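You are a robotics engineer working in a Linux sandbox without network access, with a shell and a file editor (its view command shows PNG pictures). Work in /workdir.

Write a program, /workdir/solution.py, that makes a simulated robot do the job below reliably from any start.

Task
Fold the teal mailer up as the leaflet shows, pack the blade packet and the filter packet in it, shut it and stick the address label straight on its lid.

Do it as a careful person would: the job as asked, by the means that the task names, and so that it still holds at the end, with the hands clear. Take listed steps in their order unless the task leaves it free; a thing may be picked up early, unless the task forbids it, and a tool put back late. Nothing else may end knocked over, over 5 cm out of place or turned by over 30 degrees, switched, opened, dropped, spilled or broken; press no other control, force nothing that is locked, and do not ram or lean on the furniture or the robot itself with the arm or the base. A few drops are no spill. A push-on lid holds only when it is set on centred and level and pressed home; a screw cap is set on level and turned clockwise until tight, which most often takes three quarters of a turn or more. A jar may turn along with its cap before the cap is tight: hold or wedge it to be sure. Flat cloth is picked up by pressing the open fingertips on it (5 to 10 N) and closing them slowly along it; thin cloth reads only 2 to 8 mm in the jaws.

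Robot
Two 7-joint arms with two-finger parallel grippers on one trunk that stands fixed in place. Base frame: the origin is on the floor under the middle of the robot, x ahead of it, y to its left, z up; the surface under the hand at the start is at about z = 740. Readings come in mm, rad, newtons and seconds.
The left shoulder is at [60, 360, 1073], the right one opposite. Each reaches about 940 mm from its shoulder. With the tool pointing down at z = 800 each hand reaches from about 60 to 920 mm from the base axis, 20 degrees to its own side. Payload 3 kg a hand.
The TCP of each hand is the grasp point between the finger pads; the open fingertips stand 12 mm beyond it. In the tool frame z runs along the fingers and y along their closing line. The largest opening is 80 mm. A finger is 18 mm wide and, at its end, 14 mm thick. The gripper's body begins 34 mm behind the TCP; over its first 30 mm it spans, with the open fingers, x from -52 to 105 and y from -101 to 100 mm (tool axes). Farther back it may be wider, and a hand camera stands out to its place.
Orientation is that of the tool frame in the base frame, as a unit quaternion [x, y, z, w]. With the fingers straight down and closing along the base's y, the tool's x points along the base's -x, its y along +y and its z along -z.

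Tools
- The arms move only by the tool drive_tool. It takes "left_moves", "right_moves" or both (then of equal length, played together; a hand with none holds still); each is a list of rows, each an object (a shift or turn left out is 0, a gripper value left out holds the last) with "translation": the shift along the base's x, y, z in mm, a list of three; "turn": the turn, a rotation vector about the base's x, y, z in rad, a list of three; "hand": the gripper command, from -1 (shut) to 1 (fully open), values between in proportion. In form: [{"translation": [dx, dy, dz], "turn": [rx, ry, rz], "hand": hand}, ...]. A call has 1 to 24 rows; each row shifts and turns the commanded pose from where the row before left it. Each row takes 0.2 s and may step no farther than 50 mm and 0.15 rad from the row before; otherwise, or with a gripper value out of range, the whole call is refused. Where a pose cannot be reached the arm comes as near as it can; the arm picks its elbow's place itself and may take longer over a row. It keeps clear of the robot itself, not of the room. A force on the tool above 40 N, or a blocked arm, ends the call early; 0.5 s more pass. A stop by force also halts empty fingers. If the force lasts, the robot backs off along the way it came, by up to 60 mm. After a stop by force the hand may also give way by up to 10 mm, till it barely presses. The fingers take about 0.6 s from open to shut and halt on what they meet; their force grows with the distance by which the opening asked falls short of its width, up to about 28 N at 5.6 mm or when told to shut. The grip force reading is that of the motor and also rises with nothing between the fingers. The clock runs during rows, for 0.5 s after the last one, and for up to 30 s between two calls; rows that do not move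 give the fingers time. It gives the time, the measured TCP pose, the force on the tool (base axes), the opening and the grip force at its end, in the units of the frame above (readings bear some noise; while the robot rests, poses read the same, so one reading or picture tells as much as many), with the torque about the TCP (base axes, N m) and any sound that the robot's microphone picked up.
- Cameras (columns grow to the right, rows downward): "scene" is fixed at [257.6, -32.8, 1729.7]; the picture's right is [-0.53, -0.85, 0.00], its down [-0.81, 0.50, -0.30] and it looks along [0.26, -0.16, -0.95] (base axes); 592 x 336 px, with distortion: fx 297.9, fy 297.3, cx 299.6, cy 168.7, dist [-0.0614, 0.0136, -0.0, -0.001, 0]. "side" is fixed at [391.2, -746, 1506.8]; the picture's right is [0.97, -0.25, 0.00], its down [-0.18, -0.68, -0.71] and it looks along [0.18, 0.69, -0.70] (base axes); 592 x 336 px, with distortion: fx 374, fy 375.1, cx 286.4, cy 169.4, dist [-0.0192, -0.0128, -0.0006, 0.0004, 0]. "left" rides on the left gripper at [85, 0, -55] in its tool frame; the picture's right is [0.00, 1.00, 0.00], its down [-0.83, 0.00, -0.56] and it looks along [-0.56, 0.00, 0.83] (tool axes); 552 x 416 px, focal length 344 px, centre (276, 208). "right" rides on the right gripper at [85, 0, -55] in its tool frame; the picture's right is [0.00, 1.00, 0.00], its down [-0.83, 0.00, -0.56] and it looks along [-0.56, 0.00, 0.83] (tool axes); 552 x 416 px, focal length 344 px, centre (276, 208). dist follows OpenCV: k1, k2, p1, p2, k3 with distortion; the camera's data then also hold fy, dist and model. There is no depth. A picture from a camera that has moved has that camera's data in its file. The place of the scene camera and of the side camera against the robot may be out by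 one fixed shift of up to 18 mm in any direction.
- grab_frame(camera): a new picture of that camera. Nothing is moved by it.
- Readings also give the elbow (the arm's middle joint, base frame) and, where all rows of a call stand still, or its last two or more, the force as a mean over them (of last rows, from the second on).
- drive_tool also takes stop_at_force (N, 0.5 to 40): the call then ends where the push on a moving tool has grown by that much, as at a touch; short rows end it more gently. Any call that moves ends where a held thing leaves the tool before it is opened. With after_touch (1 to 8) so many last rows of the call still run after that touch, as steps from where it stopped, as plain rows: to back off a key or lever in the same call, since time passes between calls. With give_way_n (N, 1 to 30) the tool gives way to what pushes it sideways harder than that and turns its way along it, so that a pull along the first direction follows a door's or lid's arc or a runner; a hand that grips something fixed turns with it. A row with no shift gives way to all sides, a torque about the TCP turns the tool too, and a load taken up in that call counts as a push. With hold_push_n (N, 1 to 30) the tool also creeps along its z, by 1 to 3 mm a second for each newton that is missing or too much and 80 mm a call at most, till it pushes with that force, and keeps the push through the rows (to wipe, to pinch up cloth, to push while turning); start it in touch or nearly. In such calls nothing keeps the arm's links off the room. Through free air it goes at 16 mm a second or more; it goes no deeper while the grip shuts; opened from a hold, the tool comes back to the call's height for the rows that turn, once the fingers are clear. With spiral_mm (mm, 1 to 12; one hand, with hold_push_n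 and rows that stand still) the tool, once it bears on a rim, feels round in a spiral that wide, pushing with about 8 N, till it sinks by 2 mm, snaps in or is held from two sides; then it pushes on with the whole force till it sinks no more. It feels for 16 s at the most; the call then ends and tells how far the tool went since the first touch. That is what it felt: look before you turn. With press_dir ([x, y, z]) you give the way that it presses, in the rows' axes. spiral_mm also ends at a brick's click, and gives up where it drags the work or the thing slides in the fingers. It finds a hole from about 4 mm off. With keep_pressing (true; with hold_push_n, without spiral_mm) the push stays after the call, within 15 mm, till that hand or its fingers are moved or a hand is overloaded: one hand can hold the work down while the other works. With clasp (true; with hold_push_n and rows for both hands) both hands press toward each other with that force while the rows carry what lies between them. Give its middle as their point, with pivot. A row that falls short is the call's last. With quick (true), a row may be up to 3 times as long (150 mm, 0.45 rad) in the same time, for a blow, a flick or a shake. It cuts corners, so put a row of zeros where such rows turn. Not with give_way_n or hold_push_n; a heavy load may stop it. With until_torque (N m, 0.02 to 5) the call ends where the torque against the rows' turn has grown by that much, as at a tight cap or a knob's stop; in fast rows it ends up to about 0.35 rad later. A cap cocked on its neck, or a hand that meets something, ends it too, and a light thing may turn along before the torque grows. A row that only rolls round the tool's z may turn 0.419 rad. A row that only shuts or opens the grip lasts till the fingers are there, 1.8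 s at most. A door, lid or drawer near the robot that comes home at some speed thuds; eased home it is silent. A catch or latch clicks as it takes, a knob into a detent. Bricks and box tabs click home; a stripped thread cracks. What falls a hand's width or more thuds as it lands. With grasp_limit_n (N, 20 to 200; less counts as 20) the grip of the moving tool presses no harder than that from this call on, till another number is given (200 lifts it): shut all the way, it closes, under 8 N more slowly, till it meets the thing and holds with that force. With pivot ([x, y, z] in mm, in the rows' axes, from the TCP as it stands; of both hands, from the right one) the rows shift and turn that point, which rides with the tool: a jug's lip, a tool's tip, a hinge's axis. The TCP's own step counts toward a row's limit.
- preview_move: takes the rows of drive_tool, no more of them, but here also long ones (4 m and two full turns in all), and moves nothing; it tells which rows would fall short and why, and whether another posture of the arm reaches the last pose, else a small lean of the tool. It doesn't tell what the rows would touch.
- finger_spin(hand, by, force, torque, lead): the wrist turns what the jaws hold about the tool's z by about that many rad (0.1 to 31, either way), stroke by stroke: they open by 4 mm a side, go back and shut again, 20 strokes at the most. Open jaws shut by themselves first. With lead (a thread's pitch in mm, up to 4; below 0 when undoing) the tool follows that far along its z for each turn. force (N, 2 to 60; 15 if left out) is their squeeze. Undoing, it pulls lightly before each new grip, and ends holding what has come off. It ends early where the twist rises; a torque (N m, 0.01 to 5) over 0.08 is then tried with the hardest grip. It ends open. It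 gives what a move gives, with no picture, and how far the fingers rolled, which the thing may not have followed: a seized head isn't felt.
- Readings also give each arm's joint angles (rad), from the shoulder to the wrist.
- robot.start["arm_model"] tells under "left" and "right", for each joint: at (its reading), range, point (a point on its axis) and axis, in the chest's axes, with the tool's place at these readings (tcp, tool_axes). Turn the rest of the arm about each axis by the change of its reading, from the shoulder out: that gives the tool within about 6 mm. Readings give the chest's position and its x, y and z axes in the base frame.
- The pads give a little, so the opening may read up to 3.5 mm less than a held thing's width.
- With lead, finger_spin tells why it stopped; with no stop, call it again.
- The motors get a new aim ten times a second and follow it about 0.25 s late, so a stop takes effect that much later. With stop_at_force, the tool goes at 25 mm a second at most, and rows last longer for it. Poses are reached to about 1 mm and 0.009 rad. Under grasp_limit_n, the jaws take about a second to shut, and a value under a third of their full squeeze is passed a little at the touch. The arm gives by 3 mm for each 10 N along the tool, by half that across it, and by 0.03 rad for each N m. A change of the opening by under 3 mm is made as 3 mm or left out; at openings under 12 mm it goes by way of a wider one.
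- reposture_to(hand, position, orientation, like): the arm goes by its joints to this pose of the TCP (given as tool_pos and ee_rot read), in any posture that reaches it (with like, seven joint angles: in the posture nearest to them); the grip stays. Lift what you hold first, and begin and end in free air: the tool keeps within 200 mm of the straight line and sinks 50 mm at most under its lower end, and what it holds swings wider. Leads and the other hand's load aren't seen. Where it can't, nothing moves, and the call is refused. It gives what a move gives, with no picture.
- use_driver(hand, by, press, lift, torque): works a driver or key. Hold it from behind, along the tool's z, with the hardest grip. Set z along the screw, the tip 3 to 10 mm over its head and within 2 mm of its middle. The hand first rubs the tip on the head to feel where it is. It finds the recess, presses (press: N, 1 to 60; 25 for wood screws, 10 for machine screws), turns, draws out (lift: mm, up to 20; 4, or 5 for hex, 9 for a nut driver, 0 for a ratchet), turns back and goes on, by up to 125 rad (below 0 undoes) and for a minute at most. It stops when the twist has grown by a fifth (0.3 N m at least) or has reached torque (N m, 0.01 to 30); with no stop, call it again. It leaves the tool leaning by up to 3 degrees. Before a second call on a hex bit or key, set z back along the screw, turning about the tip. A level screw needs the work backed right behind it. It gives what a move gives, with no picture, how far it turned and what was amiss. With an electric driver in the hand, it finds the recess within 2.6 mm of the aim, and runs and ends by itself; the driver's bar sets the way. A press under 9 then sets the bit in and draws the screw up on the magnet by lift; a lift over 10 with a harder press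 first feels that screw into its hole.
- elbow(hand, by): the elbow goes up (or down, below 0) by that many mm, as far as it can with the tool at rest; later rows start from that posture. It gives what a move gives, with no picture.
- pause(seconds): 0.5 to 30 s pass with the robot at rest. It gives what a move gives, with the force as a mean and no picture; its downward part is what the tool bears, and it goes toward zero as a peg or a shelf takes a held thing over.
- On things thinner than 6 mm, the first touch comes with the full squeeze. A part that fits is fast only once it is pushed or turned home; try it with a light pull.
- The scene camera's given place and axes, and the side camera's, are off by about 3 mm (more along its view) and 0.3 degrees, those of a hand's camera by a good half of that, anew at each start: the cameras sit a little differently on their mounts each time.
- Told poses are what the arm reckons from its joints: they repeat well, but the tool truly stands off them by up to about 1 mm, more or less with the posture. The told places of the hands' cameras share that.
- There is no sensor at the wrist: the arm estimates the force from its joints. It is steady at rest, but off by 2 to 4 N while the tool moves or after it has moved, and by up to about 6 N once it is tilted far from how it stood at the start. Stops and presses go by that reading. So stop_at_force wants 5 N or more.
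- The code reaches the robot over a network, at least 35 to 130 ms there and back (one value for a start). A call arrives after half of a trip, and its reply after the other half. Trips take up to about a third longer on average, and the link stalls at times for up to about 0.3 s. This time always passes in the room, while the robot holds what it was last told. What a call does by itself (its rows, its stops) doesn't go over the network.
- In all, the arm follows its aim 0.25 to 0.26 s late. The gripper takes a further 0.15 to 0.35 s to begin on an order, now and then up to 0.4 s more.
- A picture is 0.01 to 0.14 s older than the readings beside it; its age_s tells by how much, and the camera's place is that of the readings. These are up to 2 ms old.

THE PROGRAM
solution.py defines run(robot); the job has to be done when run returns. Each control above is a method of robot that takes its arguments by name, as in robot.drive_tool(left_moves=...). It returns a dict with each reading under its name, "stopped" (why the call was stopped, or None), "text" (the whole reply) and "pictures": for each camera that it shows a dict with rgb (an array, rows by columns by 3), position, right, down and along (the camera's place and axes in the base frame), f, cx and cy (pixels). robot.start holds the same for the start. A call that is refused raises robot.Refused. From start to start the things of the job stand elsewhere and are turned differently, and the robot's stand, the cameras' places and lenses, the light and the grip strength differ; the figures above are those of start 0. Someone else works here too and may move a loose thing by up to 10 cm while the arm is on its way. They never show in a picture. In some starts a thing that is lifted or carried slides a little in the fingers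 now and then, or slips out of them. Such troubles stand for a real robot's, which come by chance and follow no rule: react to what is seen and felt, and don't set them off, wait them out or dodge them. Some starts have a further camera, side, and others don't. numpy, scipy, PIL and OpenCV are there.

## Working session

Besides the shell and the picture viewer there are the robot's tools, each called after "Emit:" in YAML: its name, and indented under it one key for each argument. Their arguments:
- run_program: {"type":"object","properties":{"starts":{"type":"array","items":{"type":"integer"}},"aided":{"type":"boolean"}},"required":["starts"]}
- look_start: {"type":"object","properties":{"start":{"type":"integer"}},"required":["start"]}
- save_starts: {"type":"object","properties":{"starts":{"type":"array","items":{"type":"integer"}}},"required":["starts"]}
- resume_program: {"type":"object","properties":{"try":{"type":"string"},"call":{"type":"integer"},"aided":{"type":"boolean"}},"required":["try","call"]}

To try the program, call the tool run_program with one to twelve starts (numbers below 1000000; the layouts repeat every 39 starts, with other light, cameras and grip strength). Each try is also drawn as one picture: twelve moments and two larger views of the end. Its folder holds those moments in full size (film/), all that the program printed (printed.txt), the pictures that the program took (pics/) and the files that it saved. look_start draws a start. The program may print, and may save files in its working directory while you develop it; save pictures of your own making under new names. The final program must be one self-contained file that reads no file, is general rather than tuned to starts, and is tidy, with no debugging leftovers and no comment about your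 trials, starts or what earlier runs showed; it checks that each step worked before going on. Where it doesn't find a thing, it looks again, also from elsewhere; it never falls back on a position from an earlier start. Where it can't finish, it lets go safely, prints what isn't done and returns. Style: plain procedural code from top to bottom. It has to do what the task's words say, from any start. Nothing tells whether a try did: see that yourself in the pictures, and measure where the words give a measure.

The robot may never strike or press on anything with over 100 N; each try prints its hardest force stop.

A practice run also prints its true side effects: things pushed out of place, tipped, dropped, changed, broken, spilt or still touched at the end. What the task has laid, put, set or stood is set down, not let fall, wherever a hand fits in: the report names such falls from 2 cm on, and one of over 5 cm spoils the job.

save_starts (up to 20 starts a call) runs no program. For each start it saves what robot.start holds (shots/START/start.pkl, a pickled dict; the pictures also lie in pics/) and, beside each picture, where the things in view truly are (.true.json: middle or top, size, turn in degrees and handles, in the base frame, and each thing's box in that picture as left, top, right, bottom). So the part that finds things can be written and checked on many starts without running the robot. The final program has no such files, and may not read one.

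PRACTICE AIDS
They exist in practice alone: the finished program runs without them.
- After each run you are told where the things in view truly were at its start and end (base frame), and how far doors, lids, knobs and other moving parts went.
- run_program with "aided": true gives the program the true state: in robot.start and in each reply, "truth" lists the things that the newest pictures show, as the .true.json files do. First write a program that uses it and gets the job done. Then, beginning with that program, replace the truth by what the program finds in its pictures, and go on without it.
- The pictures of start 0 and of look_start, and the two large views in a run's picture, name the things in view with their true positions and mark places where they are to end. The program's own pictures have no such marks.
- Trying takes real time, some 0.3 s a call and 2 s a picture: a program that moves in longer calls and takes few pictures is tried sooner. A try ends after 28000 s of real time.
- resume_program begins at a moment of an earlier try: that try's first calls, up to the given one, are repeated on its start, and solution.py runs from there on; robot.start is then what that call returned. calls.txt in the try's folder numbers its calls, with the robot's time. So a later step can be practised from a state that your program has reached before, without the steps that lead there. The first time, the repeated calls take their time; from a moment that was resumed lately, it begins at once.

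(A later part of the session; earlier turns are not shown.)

```bash
cd /workdir; ls; wc -l src/*.py; cat src/a_base.py
```

```text
__pycache__
dev
out
pics
runs
shots
solution.py
src
start0
tools
  335 src/a_base.py
   90 src/b_vision.py
  583 src/c_steps.py
   61 src/d_run.py
   75 src/z_dev.py
 1144 total
"""Fold the teal mailer, pack the two packets in it, shut it and stick the address label on its lid.

Lengths are in mm and angles in degrees. The steps are written in a work frame that lies on the table under
the thing at hand. For the mailer, u runs along the middle of its base and v towards its lid; s is +1 or -1
for the side at +u or -u. A pose on the table is (x, y, yaw) in the robot's base frame.
"""
import cv2
import numpy as np
from scipy.spatial.transform import Rotation as Rot

TABLE = 740.0
STAND = 165.0  # x of the front of the robot's own stand, whose top is level with the table
HANDS = ('left', 'right')
OTHER = {'left': 'right', 'right': 'left'}
OUTWARD = {'left': 1, 'right': -1}
FINGERTIP = np.array([0.0, 0.0, 12.0])

# Arm postures (joint angles, alike for both arms) that leave room for the other arm.
LOOKING = [-0.6, 0.0, 0.9, 2.2, 0.1, 0.9, -1.3]
CAGING = [-0.4, 0.7, 0.7, 2.0, -0.6, 0.7, -0.8]
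NUDGING = [0.2, 0.9, 0.3, 1.5, -0.9, 1.0, -0.6]
UNDER_EDGE = [1.0, 0.5, -0.2, 2.2, -1.7, 0.4, -0.6]
HOLDING_FAR = [0.2, 1.1, 0.4, 1.2, 0.0, 1.5, 0.5]
TURNING = [0.3, 0.2, 0.3, 2.3, 0.5, 0.5, 1.7]
HOOKING = [-0.4, 0.3, 0.5, 2.3, 0.7, 0.6, 1.1]
PINCHING_TUCK = [-0.6, 0.5, 1.0, 2.4, -0.3, 0.4, -1.0]
LIFTING_TUCK = [-0.8, 0.7, 1.3, 2.4, -1.2, 0.3, 0.0]
HOLDING_BASE = [-0.6, 0.7, 1.1, 2.0, -0.8, 1.0, -2.3]
PINCHING_WALL = [-0.7, 0.6, 1.1, 2.1, -0.2, 0.7, -1.3]
PINCHING_EAR = [-0.7, 0.3, 0.9, 2.4, 0.0, 0.5, -1.2]
ROLLING = [-0.8, 1.0, 1.0, 2.2, -0.6, 0.4, -2.6]
BEHIND_LID = [-0.1, 0.7, 0.8, 2.3, -2.2, 0.8, 0.8]
PRESSING_LABEL = [0.3, 0.9, 0.3, 1.3, 0.1, 1.4, -2.6]
# Skews of the right hand at the label's end, each with its posture, best first.
LABEL_GRIPS = [(-30, [0.1, 0.4, 0.1, 2.3, -2.1, 0.6, 0.9]), (-45, [0.6, 0.4, -0.6, 2.3, -2.1, 0.6, 0.9]),
               (15, [-1.0, 0.7, 1.0, 2.3, -1.2, -0.3, -0.7]), (-15, [-1.2, 0.7, 1.0, 2.3, 1.8, 0.2, -0.7]),
               (30, [-1.0, 0.7, 1.0, 2.3, -1.2, -0.3, -0.7])]

S = {}


class Trouble(Exception):
    """A step did not go as planned."""


# ---------------------------------------------------------------- shapes

def vec(*values):
    return np.array(values, float)


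def unit(v):
    return np.asarray(v, float) / np.linalg.norm(v)


def about(axis, degrees):
    return Rot.from_rotvec(np.radians(degrees) * np.asarray(axis, float))


def about_u(degrees):
    return about((1, 0, 0), degrees)


def about_z(degrees):
    return about((0, 0, 1), degrees)


def wrap(degrees, period=360):
    return (degrees + period / 2) % period - period / 2


def rectangle(u0, u1, v0, v1):
    return [(u0, v0), (u1, v0), (u1, v1), (u0, v1)]


def mailer_panels():
    """Each panel of the flat blank: its parent, a point of its crease, the crease's axis and its outline."""
    tuck = [(72, 216.6), (72, 247), (69.5, 257), (62.5, 264.8), (52, 267.7)]
    notch = [(10.5, -110.3), (7.4, -102.9), (0, -99.8), (-7.4, -102.9), (-10.5, -110.3)]
    panels = {
        'base': (None, None, None, rectangle(-88.2, 88.2, -54, 54)),
        'front': ('base', (0, -54), (-1, 0), [(-85.5, -110.3), (-85.5, -54), (85.5, -54), (85.5, -110.3)] + notch),
        'back': ('base', (0, 54), (1, 0), rectangle(-85.5, 85.5, 54, 112)),
        'lid': ('back', (0, 112), (1, 0), rectangle(-77.3, 77.3, 112, 216.6)),
        'tuck': ('lid', (0, 216.6), (1, 0), tuck + [(-u, v) for u, v in tuck[::-1]])}
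    ear = [(85, 56.5), (132, 57), (135, 60), (135, 93), (110, 107), (85, 108.7)]
    wing = [(77, 115), (87, 116.7), (100.3, 125.3), (113.7, 139), (126, 158.7), (126, 192), (77, 208.7)]
    for s in (1, -1):
        for name, parent, crease, outline in (
                ('front ear', 'front', 85, [(u, -v) for u, v in ear]),
                ('back ear', 'back', 85, ear),
                ('outer', 'base', 88.2, rectangle(88.2, 147, -54.5, 54.5)),
                ('top', ('outer', s), 146.3, rectangle(146.3, 153.1, -51, 51)),
                ('inner', ('top', s), 153.1, [(153.1, -51), (208.8, -47.5), (208.8, 47.5), (153.1, 51)]),
                ('wing', 'lid', 77, wing)):
            panels[name, s] = (parent, (s * crease, 0), (0, -s), [(s * u, v) for u, v in outline])
    return panels


PANELS = mailer_panels()
CARD = 3.0


def panel_frames(folds):
    """The rotation matrix and shift that take each panel's flat (u, v, 0) to its place under these folds."""
    frames = {}
    for name, (parent, crease, axis, _) in PANELS.items():
        if parent is None:
            frames[name] = (np.eye(3), vec(0, 0, CARD / 2))
            continue
        R, t = frames[parent]
        fold = cv2.Rodrigues(np.radians(folds.get(name, 0)) * vec(*axis, 0))[0]
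        point = vec(*crease, 0)
        frames[name] = (R @ fold, t + R @ (point - fold @ point))
    return frames


def on_panel(name, folds, spot, off=0):
    R, t = panel_frames(folds)[name]
    return t + R @ vec(*spot, off)


def finger_points(gap=0):
    """Points on the skin of the two fingers, from the middle of their tips, in tool axes."""
    points = []
    for back in np.arange(0, 37, 1.5):
        taper = max(0, back - 18)
        points += [(x * (9 + taper / 9), y * (14 + taper * 2 / 3 + gap / 2), -back)
                   for x in np.linspace(-1, 1, 7) for y in np.linspace(-1, 1, 9) if abs(x) == 1 or abs(y) == 1]
    return np.array(points)


def touching(name, folds, spot, R, gap=0):
    """Where the shut fingertips stand when they just touch a panel's outer face over this spot."""
    Rp, tp = panel_frames(folds)[name]
    skin = R.apply(finger_points()) @ Rp + vec(*spot, 0)
    outline = np.array(PANELS[name][3], np.float32)
    over = [cv2.pointPolygonTest(outline, (float(u), float(v)), False) >= 0 for u, v, _ in skin]
    return tp + Rp @ vec(*spot, -(CARD / 2 + gap + skin[over, 2].max()))


# ---------------------------------------------------------------- work frame and tool poses

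def use_frame(pose):
    S['origin'], S['axes'] = vec(pose[0], pose[1], TABLE), about_z(pose[2])


def to_base(p):
    return S['origin'] + S['axes'].apply(p)


def to_frame(p):
    return S['axes'].inv().apply(p - S['origin'])


def side(hand):
    """The sign of u on this hand's side."""
    return OUTWARD[hand] * (1 if S['axes'].apply([1, 0, 0])[1] > 0 else -1)


def pointing(along, camera):
    """The tool's orientation from the direction of its fingers and the rough direction of its camera."""
    z = unit(along)
    x = unit(camera - z * np.dot(camera, z))
    return Rot.from_matrix(np.c_[x, np.cross(z, x), z])


def tool(camera, lean=0, towards=0, s=1):
    """A tool that points down with its camera at one azimuth and leans towards another; s = -1 mirrors it."""
    if s < 0:
        camera, towards = 180 - camera, 180 - towards
    upright = pointing((0, 0, -1), about_z(camera).apply([1, 0, 0]))
    return about(about_z(towards).apply([0, 1, 0]), lean) * upright


def at(p, R, gap=None):
    """The waypoint that puts the fingertips at p of the work frame, with that opening."""
    R = S['axes'] * R
    return to_base(p) - R.apply(FINGERTIP), R, gap


def tip(hand):
    p, R = S['aim'][hand]
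    return to_frame(p + R.apply(FINGERTIP))


def attitude(hand):
    return S['axes'].inv() * S['aim'][hand][1]


def shifted(hand, step=(0, 0, 0), gap=None):
    return at(tip(hand) + step, attitude(hand), gap)


def swung(hand, pivot, turn):
    return at(vec(*pivot) + turn.apply(tip(hand) - pivot), turn * attitude(hand))


def raised(height):
    return vec(0, 0, height)


# ---------------------------------------------------------------- motion

def call(control, **arguments):
    try:
        S['reply'] = getattr(S['robot'], control)(**arguments)
    except S['robot'].Refused as refusal:
        raise Trouble(f'{control} was refused: {refusal}')
    return S['reply']


def reading(hand, name):
    return np.array(S['reply'][f'{hand}_{name}'], float)


def take_aim(hands):
    """Let the next rows start from where the hands are."""
    for hand in hands:
        S['aim'][hand] = (reading(hand, 'tool_pos'), Rot.from_quat(reading(hand, 'ee_rot')))


def rows_for(ways, step, turn):
    """Cut the hands' waypoints into rows, so that the hands pass their waypoints together."""
    rows = {hand: [] for hand in ways}
    poses = {hand: S['aim'][hand] for hand in ways}
    for i in range(max(map(len, ways.values()))):
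        legs = {}
        for hand, way in ways.items():
            (p0, R0), (p1, R1, gap) = poses[hand], way[min(i, len(way) - 1)]
            legs[hand], poses[hand] = (p1 - p0, (R1 * R0.inv()).as_rotvec(), gap), (p1, R1)
        n = int(max(max(np.linalg.norm(dp) / step, np.linalg.norm(dr) / turn) for dp, dr, _ in legs.values())) + 1
        for hand, (dp, dr, gap) in legs.items():
            row = {'translation': (dp / n).tolist(), 'turn': (dr / n).tolist()}
            if gap is not None:
                row['hand'] = float(np.clip(gap / 40 - 1, -1, 1))
            rows[hand] += [row] * n
    return rows, poses


def move(ways, step=40, turn=0.13, rest=0, **options):
    """Move each hand of `ways` through its waypoint or list of waypoints, and rest for some rows."""
    ways = {hand: way if isinstance(way, list) else [way] for hand, way in ways.items()}
    rows, ends = rows_for(ways, step, turn)
    rows = {f'{hand}_moves': own + [{}] * rest for hand, own in rows.items()}
    for first in range(0, max(map(len, rows.values())), 24):
        reply = call('drive_tool', **{key: own[first:first + 24] for key, own in rows.items()}, **options)
        if reply['stopped'] or 'out of reach' in reply['text']:
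            take_aim(HANDS)
            raise Trouble(reply['stopped'] or 'a pose was out of reach')
    S['aim'].update(ends)
    for hand in ways:
        if 'hold_push_n' in options:
            S['pressing'].add(hand)
            take_aim([hand])
        elif hand in S['pressing'] and np.linalg.norm(reading(hand, 'ft_force')) < 6:
            S['pressing'].discard(hand)
            take_aim([hand])


def move_pressing(ways, newtons, **options):
    move(ways, hold_push_n=newtons, press_dir=[0, 0, -1], **options)


def press(hand, newtons, rows=4, keep=False):
    move_pressing({hand: shifted(hand)}, newtons, rest=rows - 1, keep_pressing=keep)


def grip(hand, gap, rows=3, **options):
    move({hand: shifted(hand, gap=gap)}, rest=rows, **options)


def dwell(seconds):
    call('pause', seconds=seconds)


def rise(hands, height=200):
    low = {hand: shifted(hand, raised(height - tip(hand)[2])) for hand in hands if tip(hand)[2] < height - 20}
    if low:
        move(low, step=48)


def repose(hand, waypoint, posture):
    rise([hand])
    reply = call('reposture_to', hand=hand, position=waypoint[0].tolist(),
                 orientation=waypoint[1].as_quat().tolist(), like=posture)
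    take_aim([hand])
    if reply['stopped']:
        raise Trouble(reply['stopped'])


def arrive(hand, p, R, gap, posture, out=60):
    """Come to p from high up and a little outside it, with the arm in the given posture."""
    repose(hand, at(vec(p[0] + side(hand) * out, p[1], max(200, p[2])), R), posture)
    move({hand: at(p, R, gap)}, step=48)


def let_go(hand, gap=40):
    grip(hand, gap)
    move({hand: shifted(hand, attitude(hand).apply([0, 0, -80]))})


def pinch(hand, p, R, posture, gap=44, out=60):
    """Come along the fingers and shut them on a panel at p."""
    arrive(hand, p + R.apply([0, 0, -85]), R, gap, posture, out)
    move({hand: at(p, R)}, step=20)
    grip(hand, 0, 4)
    check_card(hand)


def check_card(hand):
    if not 0.8 < reading(hand, 'finger_gap') < 6:
        raise Trouble('the card is not between the fingers')


def hold_down(hand, spot, R, gap, newtons, posture):
    """Press the fingertips on flat card and keep them pressing."""
    p = vec(*spot, CARD - R.apply(finger_points(gap))[:, 2].min())
    arrive(hand, p + raised(90), R, gap, posture)
    move({hand: at(p + raised(22), R)}, step=25)
    move({hand: at(p + raised(2), R)}, step=4)
    press(hand, newtons, 6, keep=True)


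def withdraw():
    """Open both hands a little and take them up, clear of the work."""
    take_aim(HANDS)
    for hand in sorted(HANDS, key=lambda hand: -tip(hand)[2]):
        try:
            if tip(hand)[2] < 180:
                let_go(hand, max(30, reading(hand, 'finger_gap') + 8))
                rise([hand])
        except Trouble as trouble:
            print('While backing off:', trouble)
```

```bash
cd /workdir; cat src/b_vision.py; cat src/d_run.py; cat src/z_dev.py
```

```text
# ---------------------------------------------------------------- looking

PACKETS = {'blade': (110, 34), 'filter': (62, 42)}
CAMERA_PLACE = vec(85, 0, -55)
SURVEYING = [-0.3, 0.0, 0.5, 2.0, 1.0, 0.8, 1.2]


def photograph(hand):
    return call('grab_frame', camera=hand)['pictures'][hand]


def views_from_both_sides(x, y):
    """Take both hands up to the sides of this place and photograph it with both cameras."""
    use_frame((0, 0, 0))
    rise(HANDS)
    for hand in HANDS:
        repose(hand, at(vec(np.clip(x, 430, 600), y + OUTWARD[hand] * 240, 310), tool(OUTWARD[hand] * 90)), LOOKING)
    move({hand: shifted(hand, gap=0) for hand in HANDS})
    return [photograph(hand) for hand in HANDS]


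def view_from_above(hand, x, y, height):
    use_frame((0, 0, 0))
    R = tool(-OUTWARD[hand] * 90, 34, OUTWARD[hand] * 90)
    repose(hand, at(vec(x, y, height) + R.apply(FINGERTIP - CAMERA_PLACE), R), SURVEYING)
    grip(hand, 0, 0)
    return photograph(hand)


def survey():
    views = [view_from_above(hand, 545, OUTWARD[hand] * 300, 440) for hand in HANDS]
    read_table(views + views_from_both_sides(560, 0))


def look(expected=None):
    """Photograph the mailer and bring its pose and folds up to date; `expected` holds the folds just made."""
    use_frame(S['pose']['mailer'])
    middle = to_base((0, 45 if S['folds']['lid'] < 45 else 0, 0))
    read_mailer(views_from_both_sides(*middle[:2]), expected or {})
    use_frame(S['pose']['mailer'])


def look_again():
    look()


def check_still_there():
    read_flat([photograph(hand) for hand in HANDS])


def check_packet(name):
    read_packet(name, [photograph('left')])
    return S['pose'][name]


def check_label():
    x, y, _ = S['pose']['feeder']
    use_frame((0, 0, 0))
    repose('right', at(vec(x - 90, y, 210), tool(180)), [0.0, 0.3, 0.0, 2.0, 0.0, 0.9, 0.3])
    read_label([photograph('right')])
    return S['pose']['label']


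def check_label_held():
    read_held_label([photograph('left')])


def check_label_stuck():
    S['labelled'] = True


def footprint(name, margin=0):
    u, v = vec(*PACKETS[name]) / 2 + margin
    return rectangle(-u, u, -v, v)


def free_spot(name):
    """A place beside the lane where a packet and the fingers round it touch neither the blank nor the other packet."""
    other, = set(PACKETS) - {name}
    taken = [cv2.convexHull(placed(S['pose']['mailer'], outline).astype(np.float32)) for *_, outline in PANELS.values()]
    taken.append(placed(S['pose'][other], footprint(other, 8)).astype(np.float32))
    xs = S['edge'] + np.arange(80, 271, 10)
    for y in S['lane'] + np.arange(264, 400, 10):
        for x in xs if name == 'blade' else xs[::-1]:
            spot = placed(vec(x, y, 0), footprint(name, 24)).astype(np.float32)
            if not any(cv2.intersectConvexConvex(spot, shape)[0] > 0 for shape in taken):
                return x, y
    raise Trouble('there is no room for a packet')


# ---------------------------------------------------------------- the job

def ensure(what, done, step, *arguments):
    """Do a step until the pictures show it done; after trouble, back off and look before going on."""
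    for _ in range(4):
        if done():
            return
        try:
            step(*arguments)
        except Trouble as trouble:
            print(f'Trouble with {what}: {trouble}')
            withdraw()
            look_again()
    if not done():
        raise Trouble(f'gave up on {what}')


def choose_lane():
    """The y at which the blank and the hands beside it stay clear of the feeder."""
    edge = S['edge']
    return max(-60, feeder_reach(edge, edge + 500) + 252, feeder_reach(edge, edge + 190) + 295)


def fold_mailer():
    folds = S['folds']
    for panel in ('tuck', 'front') if wrap(S['pose']['mailer'][2]) > 0 else ('front', 'tuck'):
        ensure(f'folding the {panel}', lambda: folds[panel] > 78, fold_at_edge, panel)
    ensure('turning the mailer', lambda: wrap(S['pose']['mailer'][2]) > 0, bring_over_edge, 'tuck')
    for hand in HANDS:
        ensure(f'folding the {hand} wing', lambda: folds['wing', side(hand)] > 78, fold_wing, hand)
    ensure('folding the back wall', lambda: folds['back'] > 58, fold_back_wall)
    for hand in HANDS:
        ensure(f'folding the {hand} ears', lambda: ears_in(hand), fold_ears, hand)
        ensure(f'locking the {hand} side wall', lambda: side_locked(hand), fold_side, hand)


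def run(robot):
    S.update(robot=robot, reply=robot.start, aim={}, pressing=set(), pose={}, folds=dict.fromkeys(PANELS, 0.0))
    take_aim(HANDS)
    use_frame((0, 0, 0))
    todo = ['folding the mailer', 'packing it', 'shutting it', 'labelling it']
    try:
        survey()
        S['lane'] = choose_lane()
        for name in PACKETS:
            ensure(f'making room by the {name} packet', lambda: lies_handy(name), move_aside, name)
        look()
        fold_mailer()
        todo.pop(0)
        bring_for_packing()
        for name in PACKETS:
            ensure(f'packing the {name} packet', lambda: packed(name), pack, name)
        todo.pop(0)
        ensure('shutting the lid', lambda: S['folds']['lid'] > 84, shut_lid)
        todo.pop(0)
        ensure('sticking the label on', lambda: S.get('labelled'), stick_label)
        print('The mailer is folded, packed, shut and labelled.')
    except Trouble as trouble:
        withdraw()
        print(f'Stopped ({trouble}). Not done: {", ".join(todo)}.')

# ================= development layer: logging, truth
import json, pickle, sys, traceback
D = {'truth': {}, 'n': 0, 'rec': [], 'log': open('log.txt', 'w'), 'pics': []}
NAMES = {'front': 'front wall', 'back': 'back wall', 'lid': 'lid', 'tuck': 'tuck flap'}
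for _s, _n in ((1, 'right'), (-1, 'left')):
    for _k, _v in {'front ear': 'front ear', 'back ear': 'back ear', 'outer': 'outer wall', 'top': 'wall top', 'inner': 'inner wall', 'wing': 'lid wing'}.items(): NAMES[_k, _s] = _n + ' ' + _v
THING = {'blade': 'blade packet', 'filter': 'filter packet', 'feeder': 'label feeder', 'label': 'address label'}
def short(k): return k[:2] if isinstance(k, str) else ''.join(w[0] for w in k[0].split()) + '-+'[k[1] > 0]
def fmt(folds): return ' '.join('%s=%.0f' % (short(k), v) for k, v in folds.items() if abs(v) > 2.5)
def true_folds(tr): return {k: tr['teal mailer ' + n]['now'] for k, n in NAMES.items() if 'teal mailer ' + n in tr}
def true_pose(tr):
    folds = true_folds(tr); fr = panel_frames(folds); P, Q = [], []
    for k, n in NAMES.items():
        t = tr.get('teal mailer ' + n); par, cr = PANELS[k][:2]
        if t and par == 'base': P.append(cr); Q.append(t['pivot'][:2])
    m = tr.get('teal mailer')
    if m: P.append((0, 0)); Q.append(m['centre'][:2])
    if len(P) < 2: return None
    P, Q = np.array(P, float), np.array(Q, float); p, q = (P - P.mean(0)) @ (1, 1j), (Q - Q.mean(0)) @ (1, 1j)
    a = np.angle((q * p.conj()).sum()); c = Q.mean(0) @ (1, 1j) - np.exp(1j * a) * (P.mean(0) @ (1, 1j))
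    return vec(c.real, c.imag, np.degrees(a))
def true_thing(name):
    t = D['truth'].get(THING[name]); return t and vec(*t['centre'][:2], t['yaw'])
def log(*a): print(*a, file=D['log'], flush=True)
_call = call
def call(control, **k):
    st = [f for f in traceback.extract_stack() if f.name not in ('call', 'move', 'move_pressing', '<module>', 'run', 'ensure', '<listcomp>')]
    where = '/'.join('%s' % f.name for f in st[-2:]) + ':%d' % st[-1].lineno; D['n'] += 1
    try: r = _call(control, **k)
    except Trouble as t: log(D['n'], where, 'REFUSED', t); raise
    if 'truth' in r: D['now'] = {t['name']: t for t in r['truth']}; D['truth'].update(D['now'])
    s = '%d %.0fs %s' % (D['n'], r['time'], where)
    for h in HANDS:
        if h + '_moves' in k or k.get('hand') == h or h in S['pressing']:
            p = to_frame(reading(h, 'tool_pos') + Rot.from_quat(reading(h, 'ee_rot')).apply(FINGERTIP))
            s += ' | %s(%.0f %.0f %.0f) F(%.0f %.0f %.0f) g%.1f' % (h[0], *p, *S['axes'].inv().apply(reading(h, 'ft_force')), reading(h, 'finger_gap'))
            s += ' q' + ','.join('%.1f' % x for x in reading(h, 'joint angles'))
    if 'truth' in r:
        tp = true_pose(D['now']); m = D['now'].get('teal mailer')
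        if tp is not None: s += ' | box(%.0f %.0f) y%.0f' % (*to_frame(vec(*tp[:2], 740))[:2], tp[2]) + (' z%.0f t%d' % (m['centre'][2] - 740, m['tilt']) if m else '')
        s += ' | ' + fmt(true_folds(D['now']))
    ex = [l for l in r['text'].split('\n') if 'heard' in l or 'out of reach' in l]
    log(s, r['stopped'] or '', *ex)
    if r['stopped'] or any('reach' in l for l in ex): print('   !', D['n'], where, (r['stopped'] or '')[:60], ' '.join(ex)[-110:])
    if hasattr(S['robot'], 'report'):
        w = S['robot'].report()
        if '!' in w: print('     ', where, w[w.index('!'):])
    return r
_photograph = photograph
def photograph(hand):
    if hasattr(S['robot'], 'report'): call('grab_frame', camera=hand); return None
    return _photograph(hand)
def record(kind, views, **more):
    if views[0] is None: return
    pics = [{**v, 'rgb': cv2.imencode('.png', np.ascontiguousarray(v['rgb']))[1]} for v in views]
    with open('rec.pkl', 'ab') as f: pickle.dump({'kind': kind, 'n': D['n'], 'views': pics, 'truth': dict(D['truth']), 'pose': dict(S['pose']), 'folds': dict(S['folds']), 'edge': S.get('edge'), **more}, f)
def take_truth(tag):
    S['folds'].update(true_folds(D['truth'])); p = true_pose(D['truth']); old = S['pose'].get('mailer', p); S['pose']['mailer'] = p
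    print('%d %.0fs %s (%.0f %.0f %.1f) d(%.0f %.0f) %s' % (D['n'], S['reply']['time'], tag, *p, *(p - old)[:2], fmt({k: v for k, v in S['folds'].items() if abs(v - D.get('shown', {}).get(k, 0)) > 4})))
    D['shown'] = dict(S['folds'])
def read_table(views):
    record('table', views); take_truth('table')
    S['edge'] = getattr(S['robot'], 'edge', None) or EDGES[min(EDGES, key=lambda k: abs(k[0] - S['pose']['mailer'][0]) + abs(k[1] - S['pose']['mailer'][1]))]
    for n in THING: S['pose'][n] = true_thing(n)
    print('edge', S['edge'], {n: None if p is None else p.round().tolist() for n, p in S['pose'].items()})
def read_mailer(views, expected):
    record('mailer', views, expected=expected); take_truth(traceback.extract_stack()[-3].name)
def read_flat(views):
    record('flat', views)
    if np.abs(true_pose(D['truth']) - S['pose']['mailer']).max() > 4: raise Trouble('moved')
def read_packet(name, views): record('packet', views, name=name); S['pose'][name] = true_thing(name)
def read_label(views): record('label', views); S['pose']['label'] = true_thing('label')
def read_held_label(views): record('held', views, frame=(S['origin'], S['axes'].as_quat()))
EDGES = {(653, -98): 365, (495, -83): 415, (664, -96): 465, (592, -119): 415, (488, -152): 365, (531, -42): 415, (581, -101): 415, (492, -180): 365, (485, -171): 365, (422, -48): 265, (449, -67): 365, (649, -23): 465, (606, -31): 465, (591, -22): 465, (528, -49): 365, (627, 99): 465, (513, -56): 365, (600, -6): 465, (614, -49): 465, (587, 2): 465, (539, 8): 365, (502, -49): 415, (595, -57): 415, (630, -22): 465, (512, -50): 415, (552, -112): 465, (433, -33): 315, (530, -113): 415, (602, -67): 465, (429, -145): 315, (728, 52): 465, (595, -122): 465, (542, -45): 415, (568, 103): 465, (578, -26): 415, (678, -31): 465, (439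, -127): 315, (612, -98): 465, (521, -141): 365}
```

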